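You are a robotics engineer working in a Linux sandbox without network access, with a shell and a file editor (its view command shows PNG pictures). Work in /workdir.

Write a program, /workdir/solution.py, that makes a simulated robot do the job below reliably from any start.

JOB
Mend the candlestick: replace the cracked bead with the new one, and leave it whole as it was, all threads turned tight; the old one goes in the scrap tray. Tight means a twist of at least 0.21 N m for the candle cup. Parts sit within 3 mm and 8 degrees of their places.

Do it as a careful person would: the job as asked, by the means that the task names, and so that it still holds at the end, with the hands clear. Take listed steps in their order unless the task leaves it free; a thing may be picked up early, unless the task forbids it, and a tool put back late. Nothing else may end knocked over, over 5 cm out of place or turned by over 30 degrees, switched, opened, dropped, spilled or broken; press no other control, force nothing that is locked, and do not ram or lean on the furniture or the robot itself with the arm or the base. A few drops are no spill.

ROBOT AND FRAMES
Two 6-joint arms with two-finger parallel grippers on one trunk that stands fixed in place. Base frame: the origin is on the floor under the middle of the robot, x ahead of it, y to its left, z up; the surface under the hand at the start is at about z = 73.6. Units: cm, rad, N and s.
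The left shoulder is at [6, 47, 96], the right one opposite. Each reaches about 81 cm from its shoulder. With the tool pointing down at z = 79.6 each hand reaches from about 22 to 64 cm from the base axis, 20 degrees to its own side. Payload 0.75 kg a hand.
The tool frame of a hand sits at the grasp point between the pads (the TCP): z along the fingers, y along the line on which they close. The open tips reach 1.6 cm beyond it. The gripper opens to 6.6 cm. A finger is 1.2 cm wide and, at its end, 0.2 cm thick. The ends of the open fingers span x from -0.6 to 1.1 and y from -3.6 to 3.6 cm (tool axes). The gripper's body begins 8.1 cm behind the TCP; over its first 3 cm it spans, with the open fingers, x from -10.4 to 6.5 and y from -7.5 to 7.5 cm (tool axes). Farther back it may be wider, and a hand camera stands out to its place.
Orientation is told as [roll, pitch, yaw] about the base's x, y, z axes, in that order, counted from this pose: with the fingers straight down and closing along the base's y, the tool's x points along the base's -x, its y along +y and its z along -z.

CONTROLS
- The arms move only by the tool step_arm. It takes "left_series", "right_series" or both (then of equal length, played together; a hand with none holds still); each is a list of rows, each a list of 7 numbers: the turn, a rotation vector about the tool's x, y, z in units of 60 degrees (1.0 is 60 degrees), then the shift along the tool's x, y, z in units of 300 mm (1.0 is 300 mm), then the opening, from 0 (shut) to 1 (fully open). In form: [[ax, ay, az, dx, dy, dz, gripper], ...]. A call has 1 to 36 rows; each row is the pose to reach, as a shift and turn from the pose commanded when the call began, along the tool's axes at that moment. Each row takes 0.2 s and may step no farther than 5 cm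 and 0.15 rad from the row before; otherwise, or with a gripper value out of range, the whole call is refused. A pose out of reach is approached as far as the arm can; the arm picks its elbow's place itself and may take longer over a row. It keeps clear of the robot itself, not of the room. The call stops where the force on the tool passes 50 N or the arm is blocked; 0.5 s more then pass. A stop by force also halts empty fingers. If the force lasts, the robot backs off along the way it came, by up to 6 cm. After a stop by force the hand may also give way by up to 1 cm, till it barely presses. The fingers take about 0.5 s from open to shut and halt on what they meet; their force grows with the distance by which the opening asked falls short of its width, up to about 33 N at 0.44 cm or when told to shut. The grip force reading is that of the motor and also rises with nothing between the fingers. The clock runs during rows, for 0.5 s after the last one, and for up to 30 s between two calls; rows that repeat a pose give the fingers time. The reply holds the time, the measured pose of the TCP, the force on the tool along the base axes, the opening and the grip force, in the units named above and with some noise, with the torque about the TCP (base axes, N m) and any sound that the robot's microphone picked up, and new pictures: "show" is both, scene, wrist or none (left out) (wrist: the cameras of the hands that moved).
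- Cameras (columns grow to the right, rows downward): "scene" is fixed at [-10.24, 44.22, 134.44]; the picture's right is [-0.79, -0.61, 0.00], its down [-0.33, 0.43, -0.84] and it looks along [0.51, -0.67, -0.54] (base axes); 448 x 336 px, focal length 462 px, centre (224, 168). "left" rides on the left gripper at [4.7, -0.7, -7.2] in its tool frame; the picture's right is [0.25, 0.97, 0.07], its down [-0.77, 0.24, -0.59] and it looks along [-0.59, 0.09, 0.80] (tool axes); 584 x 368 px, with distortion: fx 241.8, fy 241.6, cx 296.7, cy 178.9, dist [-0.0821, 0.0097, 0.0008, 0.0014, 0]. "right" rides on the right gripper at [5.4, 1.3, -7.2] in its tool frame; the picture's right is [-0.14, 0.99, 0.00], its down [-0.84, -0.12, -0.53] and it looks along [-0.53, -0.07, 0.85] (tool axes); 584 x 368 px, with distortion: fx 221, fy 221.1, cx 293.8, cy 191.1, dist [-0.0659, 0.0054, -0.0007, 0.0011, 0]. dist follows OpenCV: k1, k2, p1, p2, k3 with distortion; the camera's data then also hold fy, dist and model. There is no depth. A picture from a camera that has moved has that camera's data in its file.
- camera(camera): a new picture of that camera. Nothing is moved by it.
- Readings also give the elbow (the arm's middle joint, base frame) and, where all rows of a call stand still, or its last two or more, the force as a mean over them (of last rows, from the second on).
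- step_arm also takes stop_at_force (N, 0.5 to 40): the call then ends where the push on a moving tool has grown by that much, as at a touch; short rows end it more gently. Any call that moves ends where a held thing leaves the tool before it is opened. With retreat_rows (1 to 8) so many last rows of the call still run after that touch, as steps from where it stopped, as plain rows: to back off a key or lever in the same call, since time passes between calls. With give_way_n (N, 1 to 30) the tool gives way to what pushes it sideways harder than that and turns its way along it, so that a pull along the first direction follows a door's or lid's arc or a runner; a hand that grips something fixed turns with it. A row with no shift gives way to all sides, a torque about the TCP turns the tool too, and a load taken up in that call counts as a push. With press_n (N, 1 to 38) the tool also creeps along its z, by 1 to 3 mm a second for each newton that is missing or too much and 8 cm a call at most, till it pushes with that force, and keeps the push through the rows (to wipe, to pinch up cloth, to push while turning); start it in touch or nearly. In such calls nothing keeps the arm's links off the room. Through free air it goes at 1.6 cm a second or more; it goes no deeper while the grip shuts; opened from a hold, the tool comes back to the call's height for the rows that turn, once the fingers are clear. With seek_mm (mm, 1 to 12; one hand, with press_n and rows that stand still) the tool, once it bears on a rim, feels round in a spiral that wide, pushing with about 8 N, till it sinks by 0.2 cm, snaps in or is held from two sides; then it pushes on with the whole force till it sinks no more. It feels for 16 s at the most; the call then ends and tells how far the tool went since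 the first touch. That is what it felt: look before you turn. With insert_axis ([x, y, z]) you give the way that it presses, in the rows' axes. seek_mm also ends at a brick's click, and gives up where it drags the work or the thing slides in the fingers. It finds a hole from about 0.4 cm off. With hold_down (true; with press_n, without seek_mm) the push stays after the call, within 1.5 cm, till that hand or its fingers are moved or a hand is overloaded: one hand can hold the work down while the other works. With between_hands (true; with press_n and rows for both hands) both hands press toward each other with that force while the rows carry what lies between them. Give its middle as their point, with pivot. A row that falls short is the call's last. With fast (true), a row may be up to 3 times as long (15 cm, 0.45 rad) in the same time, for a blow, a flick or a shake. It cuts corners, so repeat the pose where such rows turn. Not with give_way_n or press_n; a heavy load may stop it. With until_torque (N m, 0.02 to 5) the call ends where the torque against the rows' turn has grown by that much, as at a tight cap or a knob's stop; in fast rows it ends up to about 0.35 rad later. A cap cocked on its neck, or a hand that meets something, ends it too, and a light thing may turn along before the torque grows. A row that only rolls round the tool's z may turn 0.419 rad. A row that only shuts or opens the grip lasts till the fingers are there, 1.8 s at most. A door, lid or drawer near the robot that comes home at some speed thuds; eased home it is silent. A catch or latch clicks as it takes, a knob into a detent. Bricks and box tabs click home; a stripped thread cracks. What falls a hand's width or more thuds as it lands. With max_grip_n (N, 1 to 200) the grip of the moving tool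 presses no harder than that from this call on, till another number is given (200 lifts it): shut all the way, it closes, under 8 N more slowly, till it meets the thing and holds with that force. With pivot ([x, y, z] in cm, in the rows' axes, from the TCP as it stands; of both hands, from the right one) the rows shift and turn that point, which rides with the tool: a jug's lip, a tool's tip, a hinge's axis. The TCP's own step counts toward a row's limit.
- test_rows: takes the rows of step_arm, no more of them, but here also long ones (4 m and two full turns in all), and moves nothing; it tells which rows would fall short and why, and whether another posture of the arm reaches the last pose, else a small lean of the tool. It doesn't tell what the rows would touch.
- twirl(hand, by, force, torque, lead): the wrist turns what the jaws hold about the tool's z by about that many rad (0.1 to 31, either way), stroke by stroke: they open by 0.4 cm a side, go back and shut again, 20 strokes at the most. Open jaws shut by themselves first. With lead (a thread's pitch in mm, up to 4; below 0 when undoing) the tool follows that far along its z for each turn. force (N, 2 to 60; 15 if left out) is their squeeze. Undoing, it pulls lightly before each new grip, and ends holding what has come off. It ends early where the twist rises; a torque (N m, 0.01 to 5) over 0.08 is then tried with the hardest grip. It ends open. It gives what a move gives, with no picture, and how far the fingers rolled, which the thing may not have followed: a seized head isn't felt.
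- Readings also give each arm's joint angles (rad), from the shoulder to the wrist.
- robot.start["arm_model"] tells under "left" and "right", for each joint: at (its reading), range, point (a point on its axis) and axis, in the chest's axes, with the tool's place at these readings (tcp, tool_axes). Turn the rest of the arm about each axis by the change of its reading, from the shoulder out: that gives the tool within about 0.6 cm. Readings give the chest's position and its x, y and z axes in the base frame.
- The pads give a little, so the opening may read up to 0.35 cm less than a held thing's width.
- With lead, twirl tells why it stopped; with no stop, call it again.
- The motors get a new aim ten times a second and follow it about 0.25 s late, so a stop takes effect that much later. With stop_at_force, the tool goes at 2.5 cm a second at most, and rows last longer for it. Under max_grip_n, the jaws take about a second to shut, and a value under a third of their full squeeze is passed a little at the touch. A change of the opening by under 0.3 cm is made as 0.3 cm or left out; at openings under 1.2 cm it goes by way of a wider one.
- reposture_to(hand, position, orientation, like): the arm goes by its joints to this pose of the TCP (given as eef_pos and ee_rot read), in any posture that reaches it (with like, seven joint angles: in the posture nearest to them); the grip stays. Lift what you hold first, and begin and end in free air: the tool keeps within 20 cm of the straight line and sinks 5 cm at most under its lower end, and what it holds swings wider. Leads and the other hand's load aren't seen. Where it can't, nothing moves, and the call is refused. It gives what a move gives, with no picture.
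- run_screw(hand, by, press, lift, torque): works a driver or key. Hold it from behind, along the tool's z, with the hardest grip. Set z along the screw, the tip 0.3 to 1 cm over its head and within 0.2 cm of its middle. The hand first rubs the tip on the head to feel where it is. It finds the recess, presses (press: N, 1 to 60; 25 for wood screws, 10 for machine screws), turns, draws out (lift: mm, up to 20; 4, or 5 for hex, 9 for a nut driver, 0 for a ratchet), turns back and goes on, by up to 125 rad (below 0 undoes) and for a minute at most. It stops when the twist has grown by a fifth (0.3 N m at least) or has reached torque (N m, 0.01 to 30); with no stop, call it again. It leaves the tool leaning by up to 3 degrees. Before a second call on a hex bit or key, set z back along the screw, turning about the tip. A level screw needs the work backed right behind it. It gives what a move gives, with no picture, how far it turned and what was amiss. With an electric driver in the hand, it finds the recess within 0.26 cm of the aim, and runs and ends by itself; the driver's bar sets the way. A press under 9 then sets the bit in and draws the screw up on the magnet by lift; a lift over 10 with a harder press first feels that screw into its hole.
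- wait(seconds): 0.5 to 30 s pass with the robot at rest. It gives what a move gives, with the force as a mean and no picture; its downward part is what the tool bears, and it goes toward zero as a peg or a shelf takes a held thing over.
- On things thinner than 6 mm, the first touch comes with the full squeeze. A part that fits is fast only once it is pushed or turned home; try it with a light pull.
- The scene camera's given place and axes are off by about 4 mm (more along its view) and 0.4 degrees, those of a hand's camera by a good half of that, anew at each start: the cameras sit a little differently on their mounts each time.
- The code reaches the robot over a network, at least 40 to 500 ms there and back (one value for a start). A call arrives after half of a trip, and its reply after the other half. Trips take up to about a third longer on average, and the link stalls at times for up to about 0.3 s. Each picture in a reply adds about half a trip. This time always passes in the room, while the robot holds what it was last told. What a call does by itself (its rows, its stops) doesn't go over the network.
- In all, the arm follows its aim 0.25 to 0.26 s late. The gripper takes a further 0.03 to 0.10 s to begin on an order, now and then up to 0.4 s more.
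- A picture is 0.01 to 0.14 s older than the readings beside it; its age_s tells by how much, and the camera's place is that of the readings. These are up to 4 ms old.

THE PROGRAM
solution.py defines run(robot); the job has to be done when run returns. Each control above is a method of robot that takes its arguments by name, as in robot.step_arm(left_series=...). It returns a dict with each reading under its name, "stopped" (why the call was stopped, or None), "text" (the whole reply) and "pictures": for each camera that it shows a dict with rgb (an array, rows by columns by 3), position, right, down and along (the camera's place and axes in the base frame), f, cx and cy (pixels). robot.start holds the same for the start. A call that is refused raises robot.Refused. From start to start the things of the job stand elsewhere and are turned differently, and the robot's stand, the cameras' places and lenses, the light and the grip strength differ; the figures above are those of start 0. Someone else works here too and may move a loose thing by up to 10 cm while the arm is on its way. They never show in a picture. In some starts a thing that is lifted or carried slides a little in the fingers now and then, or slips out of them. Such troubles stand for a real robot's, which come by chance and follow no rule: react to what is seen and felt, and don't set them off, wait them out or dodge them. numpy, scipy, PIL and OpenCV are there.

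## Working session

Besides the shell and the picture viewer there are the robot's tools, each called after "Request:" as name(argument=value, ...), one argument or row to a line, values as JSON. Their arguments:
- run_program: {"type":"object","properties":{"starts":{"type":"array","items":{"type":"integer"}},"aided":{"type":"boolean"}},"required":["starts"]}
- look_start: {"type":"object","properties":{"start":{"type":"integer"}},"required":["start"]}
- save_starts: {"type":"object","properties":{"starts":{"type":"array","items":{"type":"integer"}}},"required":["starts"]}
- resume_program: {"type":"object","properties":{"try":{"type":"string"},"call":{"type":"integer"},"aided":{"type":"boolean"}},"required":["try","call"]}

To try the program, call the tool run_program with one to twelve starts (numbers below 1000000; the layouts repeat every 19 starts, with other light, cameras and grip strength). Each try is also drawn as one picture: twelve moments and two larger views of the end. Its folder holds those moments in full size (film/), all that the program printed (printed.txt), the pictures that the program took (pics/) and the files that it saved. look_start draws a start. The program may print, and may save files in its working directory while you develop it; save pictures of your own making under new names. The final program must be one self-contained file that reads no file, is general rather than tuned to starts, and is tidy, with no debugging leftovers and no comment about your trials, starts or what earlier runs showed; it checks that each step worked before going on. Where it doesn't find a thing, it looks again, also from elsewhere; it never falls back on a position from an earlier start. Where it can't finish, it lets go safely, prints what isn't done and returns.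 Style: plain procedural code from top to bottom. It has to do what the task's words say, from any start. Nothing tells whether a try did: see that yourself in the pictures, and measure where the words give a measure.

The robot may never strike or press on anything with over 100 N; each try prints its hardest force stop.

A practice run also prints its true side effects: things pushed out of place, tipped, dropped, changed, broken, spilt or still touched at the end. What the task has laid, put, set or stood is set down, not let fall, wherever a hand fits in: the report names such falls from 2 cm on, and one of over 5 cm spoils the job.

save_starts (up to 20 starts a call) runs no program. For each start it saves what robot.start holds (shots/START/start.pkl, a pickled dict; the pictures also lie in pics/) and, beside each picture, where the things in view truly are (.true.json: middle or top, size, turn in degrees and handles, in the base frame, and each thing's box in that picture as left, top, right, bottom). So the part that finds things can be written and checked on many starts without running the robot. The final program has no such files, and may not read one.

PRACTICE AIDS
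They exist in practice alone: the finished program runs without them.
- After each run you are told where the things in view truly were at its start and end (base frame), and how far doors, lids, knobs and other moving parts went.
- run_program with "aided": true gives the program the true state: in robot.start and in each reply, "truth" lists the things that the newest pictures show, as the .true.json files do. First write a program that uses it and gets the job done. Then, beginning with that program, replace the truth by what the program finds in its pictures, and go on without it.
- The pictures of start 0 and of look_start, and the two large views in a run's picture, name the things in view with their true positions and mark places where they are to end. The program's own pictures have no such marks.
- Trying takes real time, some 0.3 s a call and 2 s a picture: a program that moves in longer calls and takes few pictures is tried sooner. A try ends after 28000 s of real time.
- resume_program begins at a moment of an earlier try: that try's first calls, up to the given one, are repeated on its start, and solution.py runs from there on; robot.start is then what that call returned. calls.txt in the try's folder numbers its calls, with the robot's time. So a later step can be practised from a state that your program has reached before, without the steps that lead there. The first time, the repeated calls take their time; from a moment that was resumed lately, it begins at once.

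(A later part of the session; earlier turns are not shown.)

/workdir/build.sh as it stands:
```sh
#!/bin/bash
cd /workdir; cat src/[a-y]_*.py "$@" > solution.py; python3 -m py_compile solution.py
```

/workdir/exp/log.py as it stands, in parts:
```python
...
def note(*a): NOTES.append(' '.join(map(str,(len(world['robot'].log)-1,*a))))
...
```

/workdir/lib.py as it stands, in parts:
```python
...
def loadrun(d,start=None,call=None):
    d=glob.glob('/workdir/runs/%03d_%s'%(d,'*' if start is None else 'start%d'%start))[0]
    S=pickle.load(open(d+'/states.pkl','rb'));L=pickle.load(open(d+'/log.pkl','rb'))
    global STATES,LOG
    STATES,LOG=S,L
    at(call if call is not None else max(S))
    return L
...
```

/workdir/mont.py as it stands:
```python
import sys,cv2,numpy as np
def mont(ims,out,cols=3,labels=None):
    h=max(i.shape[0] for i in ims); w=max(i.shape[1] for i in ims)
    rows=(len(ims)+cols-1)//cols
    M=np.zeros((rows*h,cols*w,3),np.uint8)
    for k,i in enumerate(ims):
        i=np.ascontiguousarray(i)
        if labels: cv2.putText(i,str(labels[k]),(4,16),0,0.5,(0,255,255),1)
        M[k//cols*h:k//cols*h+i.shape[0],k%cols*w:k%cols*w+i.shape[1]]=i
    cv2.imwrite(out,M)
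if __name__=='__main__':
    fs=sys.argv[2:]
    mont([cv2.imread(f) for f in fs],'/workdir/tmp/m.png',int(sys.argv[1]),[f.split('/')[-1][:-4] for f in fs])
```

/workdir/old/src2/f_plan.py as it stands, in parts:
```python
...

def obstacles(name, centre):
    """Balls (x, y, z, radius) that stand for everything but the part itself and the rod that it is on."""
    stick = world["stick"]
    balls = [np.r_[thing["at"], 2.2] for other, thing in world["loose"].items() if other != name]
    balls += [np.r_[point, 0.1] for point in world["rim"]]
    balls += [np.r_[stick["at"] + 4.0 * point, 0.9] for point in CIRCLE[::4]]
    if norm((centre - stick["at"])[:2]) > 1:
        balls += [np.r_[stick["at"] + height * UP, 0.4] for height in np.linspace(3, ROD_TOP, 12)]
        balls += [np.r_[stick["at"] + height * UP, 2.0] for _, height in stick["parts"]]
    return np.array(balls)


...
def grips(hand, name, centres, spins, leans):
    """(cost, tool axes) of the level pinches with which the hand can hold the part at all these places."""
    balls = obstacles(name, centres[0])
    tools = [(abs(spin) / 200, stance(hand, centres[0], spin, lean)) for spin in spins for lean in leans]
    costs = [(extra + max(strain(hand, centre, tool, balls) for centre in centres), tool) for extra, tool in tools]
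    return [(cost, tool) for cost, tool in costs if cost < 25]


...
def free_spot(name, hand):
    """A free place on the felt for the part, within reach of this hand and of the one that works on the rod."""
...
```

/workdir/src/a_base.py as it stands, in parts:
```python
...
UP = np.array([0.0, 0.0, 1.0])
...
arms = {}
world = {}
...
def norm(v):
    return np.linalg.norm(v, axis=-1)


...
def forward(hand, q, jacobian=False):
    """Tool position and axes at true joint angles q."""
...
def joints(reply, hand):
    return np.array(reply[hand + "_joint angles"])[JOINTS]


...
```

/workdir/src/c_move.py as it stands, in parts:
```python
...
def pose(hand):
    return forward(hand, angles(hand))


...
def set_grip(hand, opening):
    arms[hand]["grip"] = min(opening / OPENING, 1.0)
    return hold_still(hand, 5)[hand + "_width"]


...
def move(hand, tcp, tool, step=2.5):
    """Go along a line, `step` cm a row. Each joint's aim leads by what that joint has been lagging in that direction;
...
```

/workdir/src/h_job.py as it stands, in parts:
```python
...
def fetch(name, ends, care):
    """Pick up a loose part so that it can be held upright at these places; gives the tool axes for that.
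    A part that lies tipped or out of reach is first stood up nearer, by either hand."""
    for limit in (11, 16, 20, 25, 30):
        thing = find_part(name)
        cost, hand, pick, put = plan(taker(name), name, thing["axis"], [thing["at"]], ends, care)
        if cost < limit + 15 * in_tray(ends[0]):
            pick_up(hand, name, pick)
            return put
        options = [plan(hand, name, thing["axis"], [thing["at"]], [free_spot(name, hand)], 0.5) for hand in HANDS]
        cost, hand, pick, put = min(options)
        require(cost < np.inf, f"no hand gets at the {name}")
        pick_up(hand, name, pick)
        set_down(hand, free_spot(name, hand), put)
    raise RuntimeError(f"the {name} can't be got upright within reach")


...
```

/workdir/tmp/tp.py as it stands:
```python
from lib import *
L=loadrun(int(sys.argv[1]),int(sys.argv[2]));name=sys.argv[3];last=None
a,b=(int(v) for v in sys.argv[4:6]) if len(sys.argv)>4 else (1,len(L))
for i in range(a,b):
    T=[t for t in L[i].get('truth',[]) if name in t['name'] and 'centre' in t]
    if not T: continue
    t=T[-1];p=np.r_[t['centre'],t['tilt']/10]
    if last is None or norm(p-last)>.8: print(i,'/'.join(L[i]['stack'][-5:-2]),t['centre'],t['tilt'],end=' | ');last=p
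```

View /workdir/tmp/m.png

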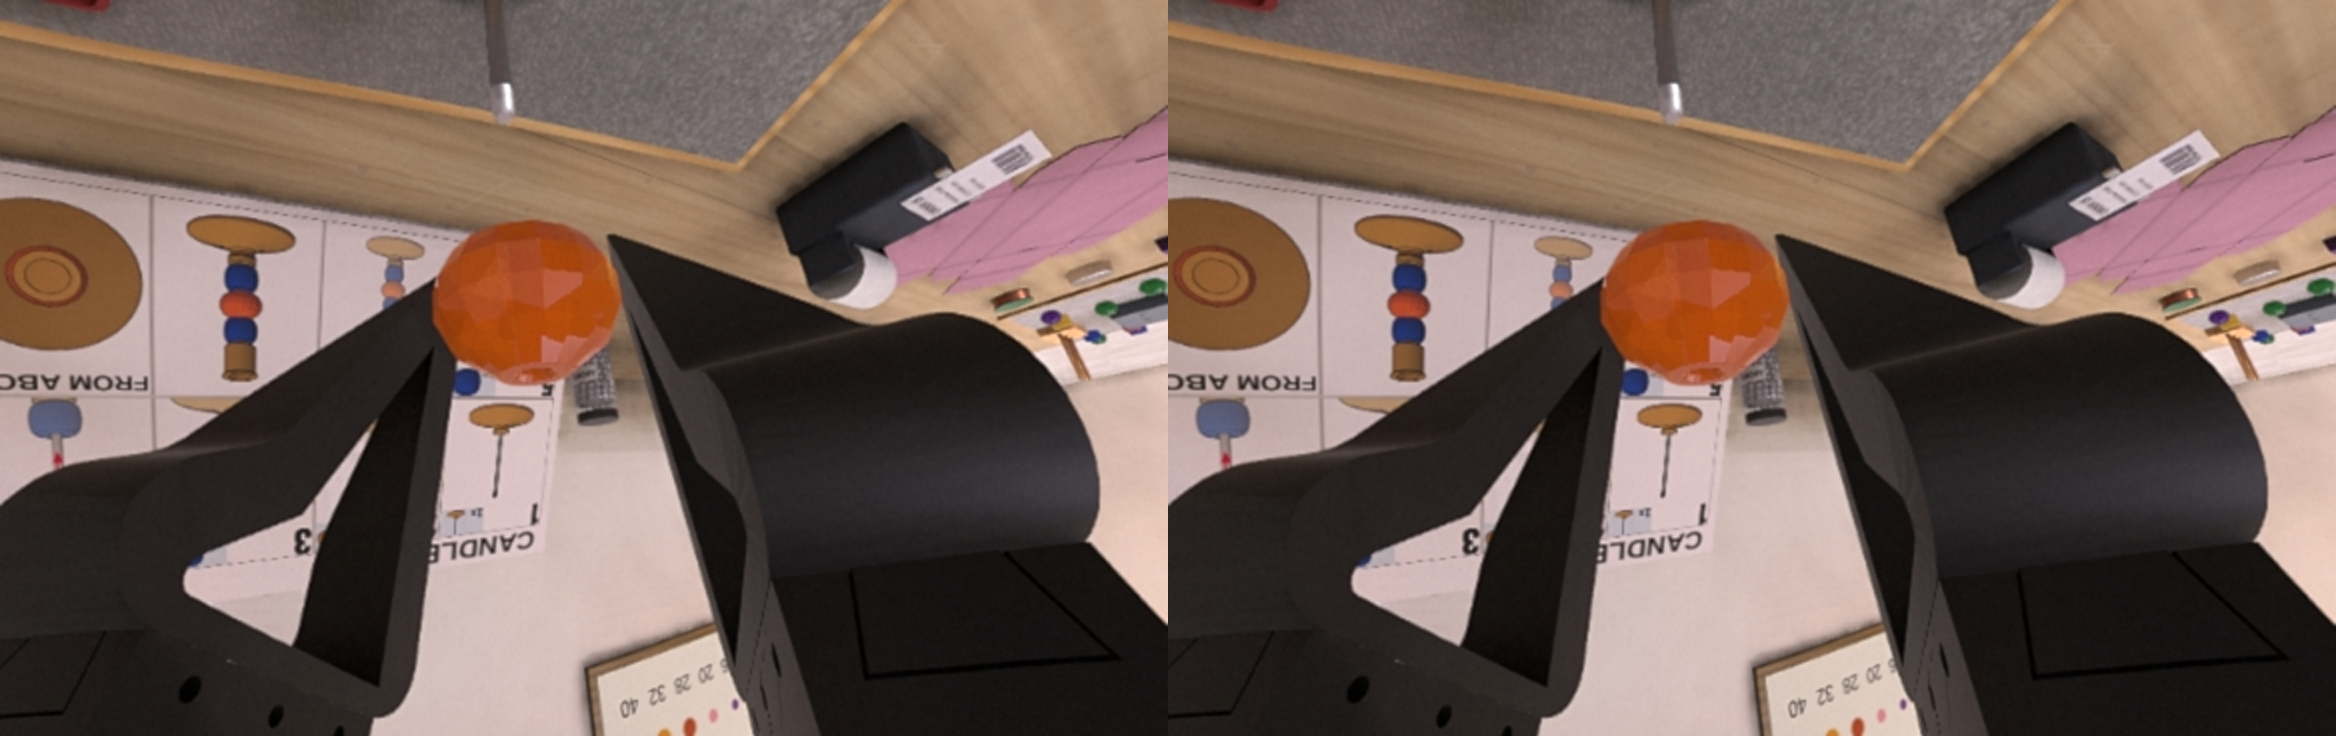

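```bash
cd /workdir && python3 - <<'E'
from tmp.ed import *
sub('f_plan.py','''    balls = obstacles(name, centres[0])
''','''    balls = obstacles(name, centres[0])
    if over_rod(centres[0]):  # with more lean the camera loses sight of the foot
        leans = [lean for lean in leans if abs(lean) <= 20]
''')
sub('f_plan.py','if norm((centre - stick["at"])[:2]) > 1:','if not over_rod(centre):')
sub('f_plan.py','def obstacles(','''def over_rod(point):
    return norm((point - world["stick"]["at"])[:2]) < 1


def obstacles(''')
sub('h_job.py','[free_spot(name, hand)], 0.5)','[free_spot(name, hand)], 0.8)')
E
python3 tmp/pl.py 0 | cut -c1-150 | sed -n '2p;5p;7p;9,10p;18p'
cat > exp/drop.py <<'E'


_cross=cross_to;CARRY=[0]
def cross_to(hand,tcp,tool):
    load=arms[hand]['load']
    if 'rng' not in globals():
        global rng,DROPS
        rng=np.random.default_rng(int(world['robot'].start['pictures']['left']['rgb'].sum()));k=rng.integers(1,7);DROPS={k,(k+rng.integers(1,6)-1)%6+1}
    if load and not load.get('tested'):
        load['tested']=1;CARRY[0]+=1
        if CARRY[0] in DROPS:
            at,axes=pose(hand);level=max(world['bench']+world['height']-1,at[2]);share=rng.uniform(-.2,.9)
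            if share<0 and at[2]<level-8: move(hand,np.r_[at[:2],level-6],axes,1.5)
            else:
                move(hand,np.r_[at[:2],level],axes,1.5);move(hand,np.r_[(at+abs(share)*(tcp-at))[:2],level],axes)
            note('DROP',load['name'],pose(hand)[0]);print('DROP',load['name'])
            try: set_grip(hand,6.6)
            except RuntimeError: pass
            set_grip(hand,0)
    _cross(hand,tcp,tool)
E
./build.sh exp/log.py exp/drop.py; python3 - <<'E'
from lib import *
L=loadrun(18,34);print(L[146]['text'])
E
```

```text
 1 b75.0 l tray [55. -1.] l d68 9(-45,30) r d67 5(43,30) | direct 14 l(-45,20)(-45,30) | new d37 1(-41,-0) blu d57 2(-26,-0) cup d39 1(-86,-0)
 4 b73.9 r tray [ 48. -18.] l d78 99- r d51 0(94,-0) | direct 2 r(52,10)(-26,10) | new d66 inf- blu d40 3(-112,10) cup d45 3(138,10)
 6 b74.4 l tray [59. 17.] l d61 6(-30,10) r d83 99- | direct 7 l(-43,10)(-30,10) | new d49 3(175,10) blu d46 5(-133,10) cup d52 3(94,10)
 8 b74.3 r tray [58.  5.] l d67 13(-39,30) r d73 99- | direct 18 l(-53,20)(-39,30) | new d63 8(31,20) blu d57 5(155,10) cup d56 4(-51,10)
 9 b75.6 l tray [52. -7.] l d71 99- r d61 6(-19,20) | direct inf l-- | new d46 3(48,10) blu d45 3(88,10) cup d48 3(-173,10)
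17 b75.3 r tray [ 52. -22.] l d83 99- r d52 0(88,-0) | direct 2 r(46,-0)(88,-0) | new d64 7(25,20) blu d49 2(59,-0) cup d42 2(-14,-0)
clock: 303.3
left_eef_pos: [37.79, 42.09, 102.99]
left_ee_rot: [-0.037, 0.005, -0.119]
left_contact_force: [-2.5, 0.2, -1.5]
left_torque: [0.02, -0.12, 0.02]
left_width: 6.59
left_finger_force: 0.1
left_joint angles: [0.131, -0.115, 0.0, 1.805, 0.037, 1.457, 0.007]
left_elbow: [8.5, 46.71, 126.51]
right_eef_pos: [36.13, -12.34, 93.11]
right_ee_rot: [-0.047, -0.047, 0.271]
right_contact_force: [-1.7, -1.9, -1.2]
right_torque: [0.08, -0.08, -0.01]
right_width: 0.0
right_finger_force: 22.9
right_joint angles: [0.883, 0.391, 0.0, 1.466, -0.066, 1.274, 0.632]
right_elbow: [16.68, -33.9, 121.5]
right joints allow a turn about the tool's z of: [2.269, -3.665]
chest position: [-0.0, 0.02, 95.99]
chest axes: [[1.0, 0.0, 0.0], [0.0, 1.0, 0.0], [0.0, 0.0, 1.0]]
heard: thud
stopped in row 9 (right hand): the held thing left the tool; the commanded pose is now the measured one
```

Request:
run_program(
  starts=[38,39,40,43,44,45,46,49],
  aided=true,
)

```text
start 38: the program ran to its end; ended at 1239 s after 593 calls; force stops 0; side effects: none; picture: runs/020_start38/film.png
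truly, at the start (base frame, cm): candlestick foot middle [38.2, -2.8, 81.2], turned -94.0 degrees; brass spacer middle [38.2, -2.8, 77.9], turned -94.0 degrees; large blue bead middle [38.2, -2.8, 79.7], turned -94.0 degrees; new bead middle [33.7, 9.5, 76.0], turned -90.0 degrees; large blue bead middle [38.2, -2.8, 85.6], turned -94.0 degrees; candle cup middle [38.2, -2.8, 88.9], turned -94.0 degrees; cracked bead middle [38.2, -2.8, 82.7], turned -94.0 degrees; scrap tray top [33.2, -20.6, 74.9], turned 98.0 degrees; scrap tray middle [33.2, -20.6, 75.8], turned 98.0 degrees; repair board middle [33.0, -4.7, 74.0], turned -93.0 degrees; label middle [32.6, 27.7, 78.7], turned -85.0 degrees; label feeder middle [38.7, 28.2, 78.6], turned -85.0 degrees; candlestick leaflet middle [67.0, -7.4, 86.9], turned -91.0 degrees
truly, at the end (base frame, cm): candlestick foot middle [38.4, -2.4, 81.2], turned -121.0 degrees; brass spacer middle [38.4, -2.4, 77.9], turned -121.0 degrees; large blue bead middle [38.5, -2.4, 79.7], turned -121.0 degrees; new bead middle [38.5, -2.5, 82.6], turned -98.0 degrees; large blue bead middle [38.4, -2.4, 85.6], turned 66.0 degrees; cracked bead middle [33.4, -23.0, 76.4], turned 72.0 degrees; scrap tray top [33.6, -23.2, 74.9], turned 89.0 degrees; label middle [32.6, 27.7, 78.7], turned -85.0 degrees; mailer tuck flap middle [41.6, 41.0, 73.7], turned to -0.0 degrees (shut 90.0, open 0.0); label feeder middle [38.7, 28.2, 78.6], turned -85.0 degrees; mailer lid middle [37.1, 46.8, 73.7], turned to -0.0 degrees (shut 90.0, open 0.0); mailer right lid wing middle [29.4, 40.8, 73.7], turned to 0.0 degrees (shut 90.0, open 0.0); mailer left lid wing middle [45.0, 52.6, 73.7], turned to 0.0 degrees (shut 90.0, open 0.0); mailer back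 wall middle [32.5, 53.0, 73.7], turned to -0.0 degrees (shut 90.0, open 0.0); mailer right back ear middle [24.0, 46.7, 73.7], turned to 0.0 degrees (shut 90.0, open 0.0); scrap tray middle [33.6, -23.2, 75.8], turned 89.0 degrees
truly, parts that move: mailer right lid wing turns from 90 (shut) to 0 (open) degrees: 0 at the start, 0 to 0 on the way, 0 at the end; mailer tuck flap turns from 90 (shut) to 0 (open) degrees: -0 at the start, -0 to -0 on the way, -0 at the end; mailer right back ear turns from 90 (shut) to 0 (open) degrees: 0 at the start, 0 to 0 on the way, 0 at the end; mailer lid turns from 90 (shut) to 0 (open) degrees: -0 at the start, -0 to -0 on the way, -0 at the end; mailer back wall turns from 90 (shut) to 0 (open) degrees: -0 at the start, -0 to -0 on the way, -0 at the end; mailer left lid wing turns from 90 (shut) to 0 (open) degrees: 0 at the start, 0 to 0 on the way, 0 at the end; mailer right inner wall turns from 90 (shut) to 0 (open) degrees: -0 at the start, -0 to -0 on the way, -0 at the end
DROP blue bead
Trying to take off the upper blue bead: the blue bead slipped out of the fingers.
DROP cracked bead
Trying to put the cracked bead in the tray: the cracked bead slipped out of the fingers.
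The candlestick is mended.
real 1121 cpu 22

start 39: the program ran to its end; ended at 1688 s after 631 calls; force stops 0; side effects: none; picture: runs/020_start39/film.png
truly, at the start (base frame, cm): candlestick foot middle [40.8, 12.3, 81.9], turned -68.0 degrees; brass spacer middle [40.8, 12.3, 78.5], turned -68.0 degrees; large blue bead middle [40.8, 12.3, 80.4], turned -68.0 degrees; new bead middle [33.5, 22.7, 76.6], turned -58.0 degrees; large blue bead middle [40.8, 12.3, 86.3], turned -68.0 degrees; candle cup middle [40.8, 12.3, 89.7], turned -68.0 degrees; cracked bead middle [40.8, 12.3, 83.3], turned -68.0 degrees; scrap tray top [54.7, -0.9, 75.4], turned 131.0 degrees; repair board middle [42.3, 8.7, 74.6], turned -49.0 degrees; scrap tray middle [54.7, -0.9, 76.2], turned 131.0 degrees; label feeder middle [30.0, 36.8, 79.1], turned -49.0 degrees; label middle [25.3, 32.7, 79.3], turned -49.0 degrees; mailer tuck flap middle [19.5, 45.3, 74.3], turned to -0.0 degrees (shut 90.0, open 0.0); candlestick leaflet middle [73.9, 20.3, 87.5], turned -60.0 degrees
truly, at the end (base frame, cm): candlestick foot middle [40.7, 12.4, 81.9], turned -68.0 degrees; brass spacer middle [40.7, 12.4, 78.5], turned -68.0 degrees; large blue bead middle [40.7, 12.4, 80.4], turned -74.0 degrees; new bead middle [40.8, 12.4, 83.3], turned 29.0 degrees; large blue bead middle [40.8, 12.4, 86.3], turned -128.0 degrees; candle cup middle [28.6, 17.7, 76.5], turned 120.0 degrees; cracked bead middle [57.9, -3.8, 77.0], turned 44.0 degrees; scrap tray top [57.3, -3.8, 75.4], turned 121.0 degrees; label feeder middle [30.0, 36.8, 79.1], turned -49.0 degrees; label middle [25.3, 32.7, 79.3], turned -49.0 degrees; repair board middle [42.3, 8.7, 74.6],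 turned -49.0 degrees
truly, parts that move: mailer tuck flap turns from 90 (shut) to 0 (open) degrees: -0 at the start, -0 to -0 on the way, -0 at the end; mailer lid turns from 90 (shut) to 0 (open) degrees: -0 at the start, -0 to -0 on the way, -0 at the end; mailer left lid wing turns from 90 (shut) to 0 (open) degrees: 0 at the start, 0 to 0 on the way, 0 at the end
DROP cup
Trying to unscrew the cup: the cup slipped out of the fingers.
DROP cracked bead
Trying to put the cracked bead in the tray: the cracked bead slipped out of the fingers.
Trying to put the cracked bead in the tray: the cracked bead isn't where it lay.
Trying to screw the cup on tight: the hand doesn't get to its place.
Trying to screw the cup on tight: the hand doesn't get to its place.
Trying to screw the cup on tight: the hand doesn't get to its place.
Trying to screw the cup on tight: the hand doesn't get to its place.
Trying to screw the cup on tight: the hand doesn't get to its place.
Trying to screw the cup on tight: the hand doesn't get to its place.
Not done: screw the cup on tight.
real 1206 cpu 28

start 40: the program ran to its end; ended at 1357 s after 586 calls; force stops 0; side effects: none; picture: runs/020_start40/film.png
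truly, at the start (base frame, cm): candlestick foot middle [36.8, -6.0, 81.3], turned -58.0 degrees; brass spacer middle [36.8, -6.0, 77.9], turned -58.0 degrees; large blue bead middle [36.8, -6.0, 79.8], turned -58.0 degrees; new bead middle [34.5, 3.5, 76.1], turned -80.0 degrees; large blue bead middle [36.8, -6.0, 85.6], turned -58.0 degrees; candle cup middle [36.8, -6.0, 88.9], turned -58.0 degrees; cracked bead middle [36.8, -6.0, 82.7], turned -58.0 degrees; scrap tray top [36.9, -26.2, 75.0], turned 121.0 degrees; label middle [34.2, 19.1, 78.8], turned -92.0 degrees; label feeder middle [40.4, 18.9, 78.6], turned -92.0 degrees; scrap tray middle [36.9, -26.2, 75.9], turned 121.0 degrees; repair board middle [35.0, -11.7, 74.1], turned -89.0 degrees; mailer right inner wall middle [28.0, 32.6, 73.8], turned to -0.0 degrees (shut 90.0, open 0.0); mailer right wall top middle [28.2, 35.5, 73.8], turned to -0.0 degrees (shut 90.0, open 0.0)
truly, at the end (base frame, cm): candlestick foot middle [37.3, -5.8, 81.3], turned -58.0 degrees; brass spacer middle [37.3, -5.8, 77.9], turned -58.0 degrees; large blue bead middle [37.3, -5.8, 79.8], turned -58.0 degrees; new bead middle [37.3, -5.8, 82.7], turned -28.0 degrees; large blue bead middle [37.3, -5.8, 85.6], turned -96.0 degrees; candle cup middle [37.3, -5.8, 88.9], turned 144.0 degrees; cracked bead middle [37.7, -24.3, 76.5], turned 64.0 degrees; scrap tray top [37.0, -26.0, 75.0], turned 121.0 degrees; scrap tray middle [37.0, -26.0, 75.9], turned 121.0 degrees; label middle [34.2, 19.1, 78.8], turned -92.0 degrees; label feeder middle [40.4, 18.9, 78.6], turned -92.0 degrees; repair board middle [35.1, -11.6, 74.1], turned -89.0 degrees; candlestick leaflet middle [67.4, -16.6, 87.0], turned -93.0 degrees
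truly, parts that move: mailer right inner wall turns from 90 (shut) to 0 (open) degrees: -0 at the start, -0 to -0 on the way, -0 at the end; mailer right wall top turns from 90 (shut) to 0 (open) degrees: -0 at the start, -0 to -0 on the way, -0 at the end; mailer right outer wall turns from 90 (shut) to 0 (open) degrees: -0 at the start, -0 to -0 on the way, -0 at the end; mailer right back ear turns from 90 (shut) to 0 (open) degrees: 0 at the start, 0 to 0 on the way, 0 at the end; mailer right lid wing turns from 90 (shut) to 0 (open) degrees: 0 at the start, 0 to 0 on the way, 0 at the end; mailer lid turns from 90 (shut) to 0 (open) degrees: -0 at the start, -0 to -0 on the way, -0 at the end; mailer tuck flap turns from 90 (shut) to 0 (open) degrees: -0 at the start, -0 to -0 on the way, -0 at the end; mailer right front ear turns from 90 (shut) to 0 (open) degrees: -0 at the start, -0 to -0 on the way, -0 at the end
DROP cracked bead
Trying to put the cracked bead in the tray: the cracked bead slipped out of the fingers.
DROP blue bead
Trying to thread the blue bead: the blue bead slipped out of the fingers.
The candlestick is mended.
real 1161 cpu 21

start 43: the program ran to its end; ended at 2024 s after 763 calls; force stops 0; side effects: stick cracked on the floor; stick cracked was dropped, not set down; picture: runs/020_start43/film.png
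truly, at the start (base frame, cm): candlestick foot middle [39.5, -8.2, 80.8], turned -66.0 degrees; brass spacer middle [39.5, -8.2, 77.6], turned -66.0 degrees; large blue bead middle [39.5, -8.2, 79.4], turned -66.0 degrees; new bead middle [33.1, 4.0, 75.9], turned -80.0 degrees; large blue bead middle [39.5, -8.2, 84.9], turned -66.0 degrees; candle cup middle [39.5, -8.2, 88.1], turned -66.0 degrees; cracked bead middle [39.5, -8.2, 82.2], turned -66.0 degrees; scrap tray top [36.9, -28.8, 74.8], turned -11.0 degrees; repair board middle [33.1, -11.0, 74.0], turned -88.0 degrees; label middle [34.5, 22.8, 78.6], turned -86.0 degrees; label feeder middle [40.7, 23.2, 78.5], turned -86.0 degrees; scrap tray middle [36.9, -28.8, 75.7], turned -11.0 degrees; candlestick leaflet middle [67.2, -14.4, 86.8], turned -89.0 degrees; mailer right inner wall middle [36.4, 38.8, 73.7], turned to -0.0 degrees (shut 90.0, open 0.0)
truly, at the end (base frame, cm): candlestick foot middle [39.1, -8.3, 80.8], turned -65.0 degrees; brass spacer middle [39.1, -8.4, 77.6], turned -65.0 degrees; large blue bead middle [39.1, -8.4, 79.4], turned -65.0 degrees; new bead middle [33.0, 4.0, 75.9], turned -80.0 degrees; large blue bead middle [27.7, -2.8, 75.7], turned -20.0 degrees; candle cup middle [27.8, -14.5, 76.3], turned 12.0 degrees; scrap tray top [36.8, -28.8, 74.8], turned -11.0 degrees; label middle [34.5, 22.8, 78.6], turned -86.0 degrees; scrap tray middle [36.8, -28.8, 75.7], turned -11.0 degrees; label feeder middle [40.7, 23.2, 78.5], turned -86.0 degrees; repair board middle [33.0, -11.0, 74.0], turned -89.0 degrees
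truly, parts that move: mailer right inner wall turns from 90 (shut) to 0 (open) degrees: -0 at the start, -0 to -0 on the way, -0 at the end; mailer right front ear turns from 90 (shut) to 0 (open) degrees: -0 at the start, -0 to -0 on the way, -0 at the end; mailer right wall top turns from 90 (shut) to 0 (open) degrees: -0 at the start, -0 to -0 on the way, -0 at the end; mailer right outer wall turns from 90 (shut) to 0 (open) degrees: -0 at the start, -0 to -0 on the way, -0 at the end; mailer front wall turns from 90 (shut) to 0 (open) degrees: 0 at the start, 0 to 0 on the way, 0 at the end; mailer right back ear turns from 90 (shut) to 0 (open) degrees: 0 at the start, 0 to 0 on the way, 0 at the end; mailer back wall turns from 90 (shut) to 0 (open) degrees: -0 at the start, -0 to -0 on the way, -0 at the end; mailer lid turns from 90 (shut) to 0 (open) degrees: -0 at the start, -0 to -0 on the way, -0 at the end
DROP cracked bead
Trying to put the cracked bead in the tray: the cracked bead slipped out of the fingers.
Trying to put the cracked bead in the tray: the cracked bead isn't to be seen.
Trying to put the cracked bead in the tray: the cracked bead isn't to be seen.
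Trying to put the cracked bead in the tray: the cracked bead isn't to be seen.
Trying to put the cracked bead in the tray: the cracked bead isn't to be seen.
Trying to put the cracked bead in the tray: the cracked bead isn't to be seen.
Not done: put the cracked bead in the tray, thread the new bead, thread the blue bead, screw the cup on tight.
real 1291 cpu 40

start 44: the program ran to its end; ended at 1184 s after 581 calls; force stops 0; side effects: none; picture: runs/020_start44/film.png
truly, at the start (base frame, cm): candlestick foot middle [47.3, 8.2, 81.1], turned -43.0 degrees; brass spacer middle [47.3, 8.2, 77.8], turned -43.0 degrees; large blue bead middle [47.3, 8.2, 79.6], turned -43.0 degrees; new bead middle [45.9, 18.9, 75.9], turned -54.0 degrees; large blue bead middle [47.3, 8.2, 85.5], turned -43.0 degrees; candle cup middle [47.3, 8.2, 88.8], turned -43.0 degrees; cracked bead middle [47.3, 8.2, 82.5], turned -43.0 degrees; scrap tray top [59.2, 16.6, 74.8], turned 1.0 degrees; label middle [30.2, 37.3, 78.7], turned -51.0 degrees; label feeder middle [35.0, 41.2, 78.6], turned -51.0 degrees; repair board middle [55.1, 5.6, 74.0], turned -59.0 degrees
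truly, at the end (base frame, cm): candlestick foot middle [47.2, 8.6, 81.1], turned -48.0 degrees; brass spacer middle [47.2, 8.6, 77.8], turned -48.0 degrees; large blue bead middle [47.2, 8.6, 79.6], turned -48.0 degrees; new bead middle [47.3, 8.6, 82.5], turned -97.0 degrees; large blue bead middle [47.3, 8.6, 85.5], turned 134.0 degrees; candle cup middle [47.2, 8.6, 88.8], turned 36.0 degrees; cracked bead middle [59.4, 16.5, 76.3], turned -90.0 degrees; scrap tray top [59.5, 16.5, 74.8], turned 1.0 degrees; label middle [30.2, 37.3, 78.7], turned -51.0 degrees; label feeder middle [35.0, 41.2, 78.6], turned -51.0 degrees; scrap tray middle [59.5, 16.5, 75.7], turned 1.0 degrees
truly, parts that move: mailer right lid wing turns from 90 (shut) to 0 (open) degrees: 0 at the start, 0 to 0 on the way, 0 at the end; mailer tuck flap turns from 90 (shut) to 0 (open) degrees: -0 at the start, -0 to -0 on the way, -0 at the end; mailer right back ear turns from 90 (shut) to 0 (open) degrees: 0 at the start, 0 to 0 on the way, 0 at the end; mailer lid turns from 90 (shut) to 0 (open) degrees: -0 at the start, -0 to -0 on the way, -0 at the end; mailer right inner wall turns from 90 (shut) to 0 (open) degrees: -0 at the start, -0 to -0 on the way, -0 at the end; mailer back wall turns from 90 (shut) to 0 (open) degrees: -0 at the start, -0 to -0 on the way, -0 at the end; mailer right wall top turns from 90 (shut) to 0 (open) degrees: -0 at the start, -0 to -0 on the way, -0 at the end; mailer right outer wall turns from 90 (shut) to 0 (open) degrees: -0 at the start, -0 to -0 on the way, -0 at the end
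DROP blue bead
Trying to thread the blue bead: the blue bead slipped out of the fingers.
DROP blue bead
Trying to thread the blue bead: the blue bead slipped out of the fingers.
The candlestick is mended.
real 1111 cpu 20

start 45: the program ran to its end; ended at 1517 s after 688 calls; force stops 0; side effects: none; picture: runs/020_start45/film.png
truly, at the start (base frame, cm): candlestick foot middle [36.0, -12.9, 82.0], turned -59.0 degrees; brass spacer middle [36.0, -12.9, 78.9], turned -59.0 degrees; large blue bead middle [36.0, -12.9, 80.6], turned -59.0 degrees; new bead middle [32.2, 3.4, 77.1], turned -81.0 degrees; large blue bead middle [36.0, -12.9, 86.2], turned -59.0 degrees; candle cup middle [36.0, -12.9, 89.3], turned -59.0 degrees; cracked bead middle [36.0, -12.9, 83.4], turned -59.0 degrees; scrap tray top [36.9, -26.5, 76.0], turned 159.0 degrees; repair board middle [33.7, -11.6, 75.2], turned -87.0 degrees; scrap tray middle [36.9, -26.5, 77.0], turned 159.0 degrees; label middle [33.8, 25.8, 79.9], turned -86.0 degrees; label feeder middle [40.0, 26.3, 79.8], turned -86.0 degrees; candlestick leaflet middle [66.3, -0.4, 88.1], turned -82.0 degrees
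truly, at the end (base frame, cm): candlestick foot middle [36.3, -12.7, 82.0], turned -59.0 degrees; brass spacer middle [36.3, -12.7, 78.9], turned -59.0 degrees; large blue bead middle [36.3, -12.7, 80.6], turned -60.0 degrees; new bead middle [36.3, -12.7, 83.4], turned -34.0 degrees; large blue bead middle [36.3, -12.6, 86.2], turned -59.0 degrees; candle cup middle [36.3, -12.7, 89.3], turned 163.0 degrees; cracked bead middle [35.2, -38.1, 76.8], turned -31.0 degrees; scrap tray top [34.8, -38.4, 75.3], turned 174.0 degrees; scrap tray middle [34.8, -38.4, 76.2], turned 174.0 degrees; label feeder middle [40.0, 26.3, 79.8], turned -86.0 degrees; mailer leaflet middle [66.5, 56.9, 88.1], turned -86.0 degrees; repair board middle [33.8, -11.4, 75.2], turned -87.0 degrees
truly, parts that move: mailer right lid wing turns from 90 (shut) to 0 (open) degrees: 0 at the start, 0 to 0 on the way, 0 at the end; mailer tuck flap turns from 90 (shut) to 0 (open) degrees: -0 at the start, -0 to -0 on the way, -0 at the end; mailer right inner wall turns from 90 (shut) to 0 (open) degrees: -0 at the start, -0 to -0 on the way, -0 at the end; mailer right outer wall turns from 90 (shut) to 0 (open) degrees: -0 at the start, -0 to -0 on the way, -0 at the end; mailer right back ear turns from 90 (shut) to 0 (open) degrees: 0 at the start, 0 to 0 on the way, 0 at the end; mailer right front ear turns from 90 (shut) to 0 (open) degrees: -0 at the start, -0 to -0 on the way, -0 at the end; mailer right wall top turns from 90 (shut) to 0 (open) degrees: -0 at the start, -0 to -0 on the way, -0 at the end; mailer front wall turns from 90 (shut) to 0 (open) degrees: 0 at the start, 0 to 0 on the way, 0 at the end
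DROP cracked bead
Trying to put the cracked bead in the tray: the cracked bead slipped out of the fingers.
Trying to put the cracked bead in the tray: the place for the cracked bead isn't free.
DROP cracked bead
Trying to put the cracked bead in the tray: the cracked bead slipped out of the fingers.
The candlestick is mended.
real 1239 cpu 24

start 46: the program ran to its end; ended at 1692 s after 679 calls; force stops 0; side effects: none; picture: runs/020_start46/film.png
truly, at the start (base frame, cm): candlestick foot middle [42.0, -0.8, 81.2], turned -69.0 degrees; brass spacer middle [42.0, -0.8, 77.8], turned -69.0 degrees; large blue bead middle [42.0, -0.8, 79.6], turned -69.0 degrees; new bead middle [36.7, 8.3, 75.9], turned -37.0 degrees; large blue bead middle [42.0, -0.8, 85.6], turned -69.0 degrees; candle cup middle [42.0, -0.8, 88.9], turned -69.0 degrees; cracked bead middle [42.0, -0.8, 82.6], turned -69.0 degrees; scrap tray top [57.6, 4.6, 74.7], turned -61.0 degrees; label middle [28.0, 24.3, 78.5], turned -45.0 degrees; label feeder middle [32.4, 28.7, 78.4], turned -45.0 degrees; mailer right inner wall middle [18.0, 23.1, 73.6], turned to -0.0 degrees (shut 90.0, open 0.0); repair board middle [49.7, -1.5, 73.9], turned -40.0 degrees; mailer right outer wall middle [14.1, 27.4, 73.6], turned to -0.0 degrees (shut 90.0, open 0.0); scrap tray middle [57.6, 4.6, 75.6], turned -61.0 degrees; mailer right back ear middle [19.2, 33.1, 73.6], turned to 0.0 degrees (shut 90.0, open 0.0); candlestick leaflet middle [64.9, 27.5, 86.7], turned -46.0 degrees
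truly, at the end (base frame, cm): candlestick foot middle [41.1, -2.1, 81.2], turned -69.0 degrees; brass spacer middle [41.1, -2.1, 77.8], turned -69.0 degrees; large blue bead middle [41.1, -2.2, 79.6], turned -70.0 degrees; new bead middle [41.1, -2.1, 82.6], turned -19.0 degrees; large blue bead middle [41.1, -2.1, 85.6], turned -163.0 degrees; candle cup middle [41.1, -2.1, 88.9], turned 153.0 degrees; cracked bead middle [57.9, 4.8, 76.3], turned 126.0 degrees; scrap tray top [57.8, 4.9, 74.7], turned -61.0 degrees; mailer leaflet middle [32.4, 69.2, 86.7], turned -45.0 degrees; mailer lid middle [17.9, 46.2, 73.6], turned to -0.0 degrees (shut 90.0, open 0.0); mailer right back ear middle [19.2, 33.1, 73.6], turned to 0.0 degrees (shut 90.0, open 0.0); candlestick leaflet middle [64.9, 27.5, 86.7], turned -46.0 degrees; mailer back wall middle [12.2, 41.0, 73.6], turned to -0.0 degrees (shut 90.0, open 0.0); mailer right inner wall middle [18.0, 23.1, 73.6], turned to -0.0 degrees (shut 90.0, open 0.0); mailer right wall top middle [16.1, 25.2, 73.6], turned to -0.0 degrees (shut 90.0, open 0.0); mailer right outer wall middle [14.1, 27.4, 73.6], turned to -0.0 degrees (shut 90.0, open 0.0)
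truly, parts that move: mailer right inner wall turns from 90 (shut) to 0 (open) degrees: -0 at the start, -0 to -0 on the way, -0 at the end; mailer right outer wall turns from 90 (shut) to 0 (open) degrees: -0 at the start, -0 to -0 on the way, -0 at the end; mailer right back ear turns from 90 (shut) to 0 (open) degrees: 0 at the start, 0 to 0 on the way, 0 at the end; mailer right lid wing turns from 90 (shut) to 0 (open) degrees: 0 at the start, 0 to 0 on the way, 0 at the end; mailer right wall top turns from 90 (shut) to 0 (open) degrees: -0 at the start, -0 to -0 on the way, -0 at the end; mailer tuck flap turns from 90 (shut) to 0 (open) degrees: -0 at the start, -0 to -0 on the way, -0 at the end; mailer lid turns from 90 (shut) to 0 (open) degrees: -0 at the start, -0 to -0 on the way, -0 at the end; mailer right front ear turns from 90 (shut) to 0 (open) degrees: -0 at the start, -0 to -0 on the way, -0 at the end
DROP cracked bead
Trying to put the cracked bead in the tray: the cracked bead slipped out of the fingers.
DROP new bead
Trying to thread the new bead: the new bead slipped out of the fingers.
The candlestick is mended.
real 1514 cpu 26

start 49: the program ran to its end; ended at 1066 s after 518 calls; force stops 0; side effects: none; picture: runs/020_start49/film.png
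truly, at the start (base frame, cm): candlestick foot middle [41.0, -11.0, 81.2], turned -72.0 degrees; brass spacer middle [41.0, -11.0, 77.9], turned -72.0 degrees; large blue bead middle [41.0, -11.0, 79.7], turned -72.0 degrees; new bead middle [38.0, -0.3, 76.0], turned -86.0 degrees; large blue bead middle [41.0, -11.0, 85.5], turned -72.0 degrees; candle cup middle [41.0, -11.0, 88.8], turned -72.0 degrees; cracked bead middle [41.0, -11.0, 82.6], turned -72.0 degrees; scrap tray top [39.7, -23.6, 74.9], turned -161.0 degrees; label middle [40.1, 18.4, 78.7], turned -88.0 degrees; scrap tray middle [39.7, -23.6, 75.7], turned -161.0 degrees; label feeder middle [46.3, 18.6, 78.6], turned -88.0 degrees; repair board middle [39.6, -13.3, 74.1], turned -82.0 degrees; mailer right lid wing middle [40.1, 30.5, 73.8], turned to 0.0 degrees (shut 90.0, open 0.0); mailer right inner wall middle [22.9, 32.2, 73.8], turned to -0.0 degrees (shut 90.0, open 0.0); mailer right back ear middle [32.8, 33.9, 73.8], turned to 0.0 degrees (shut 90.0, open 0.0)
truly, at the end (base frame, cm): candlestick foot middle [40.8, -9.8, 81.2], turned -83.0 degrees; brass spacer middle [40.9, -9.8, 77.9], turned -83.0 degrees; large blue bead middle [40.9, -9.8, 79.7], turned -83.0 degrees; new bead middle [40.8, -9.8, 82.6], turned -49.0 degrees; large blue bead middle [40.8, -9.8, 85.5], turned -102.0 degrees; candle cup middle [40.8, -9.8, 88.8], turned -80.0 degrees; cracked bead middle [40.2, -23.3, 76.4], turned 160.0 degrees; scrap tray top [39.8, -23.5, 74.9], turned -161.0 degrees; mailer lid middle [45.0, 38.9, 73.8], turned to -0.0 degrees (shut 90.0, open 0.0); mailer middle [31.7, 46.9, 73.8], turned -121.0 degrees; mailer right back ear middle [32.8, 33.9, 73.8], turned to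 0.0 degrees (shut 90.0, open 0.0); mailer right lid wing middle [40.1, 30.5, 73.8], turned to 0.0 degrees (shut 90.0, open 0.0); mailer left back ear middle [43.7, 52.0, 73.8], turned to 0.0 degrees (shut 90.0, open 0.0); mailer right outer wall middle [25.9, 37.2, 73.8], turned to -0.0 degrees (shut 90.0, open 0.0); mailer tuck flap middle [51.3, 35.2, 73.8], turned to -0.0 degrees (shut 90.0, open 0.0); mailer left outer wall middle [37.5, 56.6, 73.8], turned to -0.0 degrees (shut 90.0, open 0.0)
truly, parts that move: mailer right lid wing turns from 90 (shut) to 0 (open) degrees: 0 at the start, 0 to 0 on the way, 0 at the end; mailer right inner wall turns from 90 (shut) to 0 (open) degrees: -0 at the start, -0 to -0 on the way, -0 at the end; mailer right back ear turns from 90 (shut) to 0 (open) degrees: 0 at the start, 0 to 0 on the way, 0 at the end; mailer right wall top turns from 90 (shut) to 0 (open) degrees: -0 at the start, -0 to -0 on the way, -0 at the end; mailer tuck flap turns from 90 (shut) to 0 (open) degrees: -0 at the start, -0 to -0 on the way, -0 at the end; mailer back wall turns from 90 (shut) to 0 (open) degrees: -0 at the start, -0 to -0 on the way, -0 at the end; mailer lid turns from 90 (shut) to 0 (open) degrees: -0 at the start, -0 to -0 on the way, -0 at the end; mailer left back ear turns from 90 (shut) to 0 (open) degrees: 0 at the start, 0 to 0 on the way, 0 at the end
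DROP blue bead
Trying to take off the upper blue bead: the blue bead slipped out of the fingers.
DROP blue bead
Trying to thread the blue bead: the blue bead slipped out of the fingers.
The candlestick is mended.
real 1047 cpu 21
```

```bash
cd /workdir && for s in 38 39 45; do echo "== $s"; python3 tmp/tp.py 20 $s 'scrap tray'; echo; grep -A7 'DROP cracked' runs/020_start$s/notes.txt | grep -v 'FAILED the cracked bead sl'| cut -c1-200; done; echo; grep -B3 -m1 'get to its' runs/020_start39/notes.txt | cut -c1-200; python3 tmp/tp.py 20 43 cracked 200 300;  grep 'DROP' runs/020_start43/notes.txt
```

```text
== 38
1 cross_to/cross_to/move [33.2, -20.6, 75.8] 0 | 240 travel/cross_to/set_grip [33.5, -23.4, 75.8] 0 | 
239 DROP cracked bead [36.84 -4.59 92.83]
246 find_stick () -> 0
252 find_tray () -> [ 32.6 -23.4  77. ]
271 find_part (cracked bead) -> <[ 26.62 -17.62  75.95]  m0.84>
281 find_part (cracked bead) -> <[ 26.58 -17.65  76.01]  m0.86>
281 plan (right,cracked bead,[-0.  0.  1.],([ 26.58 -17.65  76.01]),([ 32.6  -23.4   76.37]),0.15) -> (2.46,right,R(az-65,lean-0),R(az42,lean-0))
== 39
1 cross_to/cross_to/move [54.7, -0.9, 76.2] 0 | 230 travel/cross_to/set_grip [57.3, -3.8, 76.2] 0 | 
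229 DROP cracked bead [42.42 10.82 93.3 ]
230    ! heard: thud
236 find_stick () -> 0
243 find_tray () -> [57.11 -3.66 77.71]
251 find_part (cracked bead) -> <[54.72  3.61 76.71] [ 0.48 -0.39  0.78] m0.90>
259 find_part (cracked bead) -> <[54.8   3.63 76.51] [ 0.56 -0.28  0.78] m0.93>
== 45
1 cross_to/cross_to/move [36.9, -26.5, 77.0] 0 | 225 travel/cross_to/set_grip [34.9, -34.8, 76.8] 8 | 261 fetch/pick_up/move [34.9, -34.6, 77.6] 10 | 262 fetch/pick_up/look [34.9, -34.3, 78.2] 20 | 263 fetch/pick_up/move [35.0, -32.8, 79.8] 80 | 266 take_hold/pinch/set_grip [34.8, -38.4, 76.2] 0 | 
224 DROP cracked bead [ 36.12 -19.08  93.83]
225    ! heard: thud
231 find_stick () -> 0
237 find_tray () -> [ 34.4  -35.2   78.02]
246 find_part (cracked bead) -> <[ 38.49 -29.06  76.96] [ 0.42 -0.57  0.7 ] m0.88>
255 find_part (cracked bead) -> <[ 38.48 -28.94  76.93] [ 0.38 -0.59  0.71] m0.87>
--
369 DROP cracked bead [ 28.17 -24.05  93.83]
370    ! heard: thud
376 find_stick () -> 0
382 find_tray () -> [ 34.4  -38.6   78.02]
392 find_part (cracked bead) -> <[ 27.97 -24.23  76.87]  m0.93>
403 find_part (cracked bead) -> <[ 28.04 -24.16  76.83]  m0.93>

497    ! left hand out of reach, approached as far as the arm can: row 1 (row 1: the arm would meet the robot's body; short by 0.5 cm and 0.0 rad)
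498    ! left hand out of reach, approached as far as the arm can: row 1 (row 1: the arm would meet the robot's body; short by 0.5 cm and 0.0 rad)
499    ! left hand out of reach, approached as far as the arm can: row 1 (row 1: the arm would meet the robot's body; short by 0.5 cm and 0.0 rad)
499 pick_up FAILED the hand doesn't get to its place
200 set_down/let_go/move [39.1, -8.3, 82.2] 0 | 224 scrap/lift_off/move [39.1, -8.4, 83.4] 0 | 226 scrap/lift_off/move [39.1, -8.4, 84.7] 0 | 228 scrap/lift_off/move [39.1, -8.4, 86.1] 0 | 230 scrap/lift_off/move [39.2, -8.3, 87.4] 0 | 232 scrap/lift_off/move [39.1, -8.3, 88.9] 0 | 234 scrap/lift_off/move [39.0, -8.3, 90.4] 0 | 236 travel/cross_to/move [39.0, -8.4, 92.5] 0 | 237 travel/cross_to/move [37.2, -25.8, 93.2] 1 | 238 travel/cross_to/set_grip [28.9, -62.0, 75.4] 105 | 239 travel/cross_to/set_grip [4.6, -62.4, 1.2] 35 | 237 DROP cracked bead [ 37.42 -26.2   93.76]
```

```bash
cd /workdir && grep -v 'out of reach' runs/020_start39/notes.txt | grep -B5 -m1 'get to its' | cut -c1-200; cat > tmp/a.py <<'E'
from lib import *
import re
L=loadrun(20,39,499);t,R=forward('left',joints(L[499],'left'));print(t,R[:,2],R[:,0],t-9*R[:,2],L[499]['left_eef_pos'],arms['left']['shift'],pose('left')[0])
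D=[(t-arms['left']['shift'],R)]
for h,y,z,s,l,P,tx in pickle.load(open('runs/017_start10/tr.pkl','rb')):
    m=re.search(r'\(row (\d+): ([^;]*)',tx)
    if m and 'body' in m[2]:
        p,R=P[int(m[1])-1];sh=re.search(r'short by ([\d.]+)',tx);D.append((p+[.5,0,0],R))
for name,pts in dict(a=[[0,0,-9]],b=[[0,y,-8.1] for y in(-7.5,7.5)],c=[[x,y,-9] for x in(-10.4,6.5) for y in (-7.5,7.5)]).items():
    print(name,np.array([min((p+np.array(pts)@R.T)[:,0]) for p,R in D if p[2]<80]).round(1))
E
python3 tmp/a.py
```

```text
476 find_stick () -> 2
485 find_part (cup) -> <[28.57 17.55 76.41] [-0.86 -0.5   0.05] m0.85>
485 plan (left,cup,[-0.86 -0.5   0.05],([28.57 17.55 76.41]),([40.67 12.28 89.73],[40.67 12.28 91.76]),5) -> (203.71,left,R(az30,lean30),R(az15,lean-20))
485 plan (left,cup,[-0.86 -0.5   0.05],([28.57 17.55 76.41]),([39.2  25.2  76.99]),0.80) -> (41.99,left,R(az-150,lean-20),R(az177,lean40))
485 plan (right,cup,[-0.86 -0.5   0.05],([28.57 17.55 76.41]),([38.4  -0.4  76.99]),0.80) -> (inf,right,None,None)
499 pick_up FAILED the hand doesn't get to its place
[28.58 16.79 78.89] [ 0.35  0.16 -0.92] [0.83 0.4  0.39] [25.41 15.33 87.19] [28.42, 16.58, 78.85] [0.13 0.17 0.03] [28.34 17.56 78.66]
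a [25.3 25.  24.7 23.1 23.5 23.5 22.5 23.5 24.6 24.4 22.  23.9 23.5 23.5 22.5 23.5 24.3 24.4 24.2 22.  24.2 22.9 23.5 23.5 22.5 23.5 21.5 24.8 24.7 22.  24.7 23.  23.5 23.5 22.5 24.5 20.5 24.3 24.9
 22.2 24.3 23.  23.5 20.5 23.5 23.5 24.3 24.4 22.  24.2 22.9 24.2]
b [22.3 18.1 19.  22.3 16.5 17.6 21.3 17.6 18.  18.5 21.8 21.7 16.8 17.3 21.8 17.3 18.  17.4 17.9 22.4 18.  21.  17.2 16.9 22.4 16.9 21.4 18.1 17.9 21.6 18.  21.7 17.9 16.4 21.2 17.3 19.7 18.1 17.6
 20.5 17.2 22.2 16.8 19.4 17.3 17.3 18.  17.4 22.4 17.9 21.  18. ]
c [13.4 16.  13.  16.3 14.1 11.2 14.8 13.6 15.4 12.9 15.7 16.7 13.9 11.5 15.3 13.6 15.  15.2 12.8 16.3 13.2 16.  13.7 12.  15.9 13.8 11.  15.5 13.8 15.6 14.2 16.6 13.6 13.1 14.8 15.5  9.3 14.9 15.
 14.7 14.8 17.1 13.9 13.  11.5 13.6 15.  15.2 16.3 12.8 16.  13.2]
```

```bash
cd /workdir && cat > tmp/at.py <<'E'
from lib import *
import re
n=0;ms=[]
for d in sorted(sum((glob.glob('runs/%03d_*'%int(a)) for a in sys.argv[1:]),[])):
  L=loadrun(int(d[5:8]),int(d[14:]))
  for l in open(d+'/notes.txt'):
    m=re.match(r'(\d+) find_part \((.*?)\) -> <\[(.*?)\] (?:\[(.*?)\])? m(.*)>',l)
    if not m: continue
    i=int(m[1]);p=np.array(m[3].split(),float);ax=np.array(m[4].split(),float) if m[4] else UP
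    t=min((t for t in L[i]['truth'] if 'tilt' in t and ('bead' in t['name'] or 'cup' in t['name'])),key=lambda t:norm(t['centre']-p))
    a,b=np.degrees(np.arccos(np.clip(ax[2],-1,1))),t['tilt'];n+=1;ms.append(float(m[5]))
    if m[2]!='cup':a,b=min(a,180-a),min(b,180-b)
    if b>5 or a>5 or m[2][:3] not in t['name']: print(d[5:],i,m[2],'|',t['name'],'prog %.0f true %.0f'%(a,b),m[5],p-t['centre'])
print(n,np.sort(ms)[:8])
E
python3 tmp/at.py 18 19 20
```

```text
018_start34 160 cup | candle cup prog 89 true 90 0.85 [ 0.05  0.3  -0.09]
018_start34 413 cup | candle cup prog 99 true 90 0.82 [ 0.08  0.4  -0.22]
018_start34 423 cup | candle cup prog 96 true 90 0.89 [ 0.07  0.35 -0.23]
018_start34 433 cup | candle cup prog 100 true 90 0.93 [ 0.09  0.4  -0.21]
018_start34 443 cup | candle cup prog 103 true 90 0.90 [ 0.1   0.39 -0.28]
018_start34 453 cup | candle cup prog 102 true 90 0.93 [ 0.07  0.4  -0.22]
018_start34 463 cup | candle cup prog 99 true 90 0.88 [ 0.02  0.39 -0.19]
019_start34 19 cup | candle cup prog 164 true 90 0.75 [-0.28  0.49  0.41]
019_start34 29 cup | candle cup prog 99 true 90 0.87 [ 0.06  0.41 -0.16]
019_start34 70 cup | candle cup prog 97 true 90 0.77 [ 0.11  0.01 -0.16]
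020_start38 271 cracked bead | cracked bead prog 0 true 10 0.84 [-0.78  0.08 -0.15]
020_start38 281 cracked bead | cracked bead prog 0 true 10 0.86 [-0.82  0.05 -0.09]
020_start39 160 cup | candle cup prog 92 true 90 0.85 [-0.07 -0.19 -0.1 ]
020_start39 251 cracked bead | cracked bead prog 39 true 35 0.90 [ 0.02 -0.09 -0.09]
020_start39 259 cracked bead | cracked bead prog 39 true 35 0.93 [ 0.1  -0.07 -0.29]
020_start39 485 cup | candle cup prog 87 true 90 0.85 [-0.03 -0.15 -0.09]
020_start39 511 cup | candle cup prog 88 true 90 0.80 [-0.03 -0.2  -0.09]
020_start39 537 cup | candle cup prog 99 true 90 0.84 [-0.03 -0.17 -0.21]
020_start39 563 cup | candle cup prog 88 true 90 0.70 [-0.06 -0.16 -0.07]
020_start39 589 cup | candle cup prog 88 true 90 0.82 [-0.07 -0.14 -0.11]
020_start39 615 cup | candle cup prog 89 true 90 0.84 [-0.06 -0.2  -0.09]
020_start40 240 cracked bead | cracked bead prog 61 true 63 0.92 [-0.45 -0.04 -0.26]
020_start40 250 cracked bead | cracked bead prog 60 true 63 0.84 [-0.44 -0.04 -0.24]
020_start45 246 cracked bead | cracked bead prog 46 true 35 0.88 [-0.31 -0.56 -0.24]
020_start45 255 cracked bead | cracked bead prog 45 true 35 0.87 [-0.32 -0.44 -0.27]
163 [0.7  0.74 0.75 0.75 0.75 0.77 0.78 0.79]
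```

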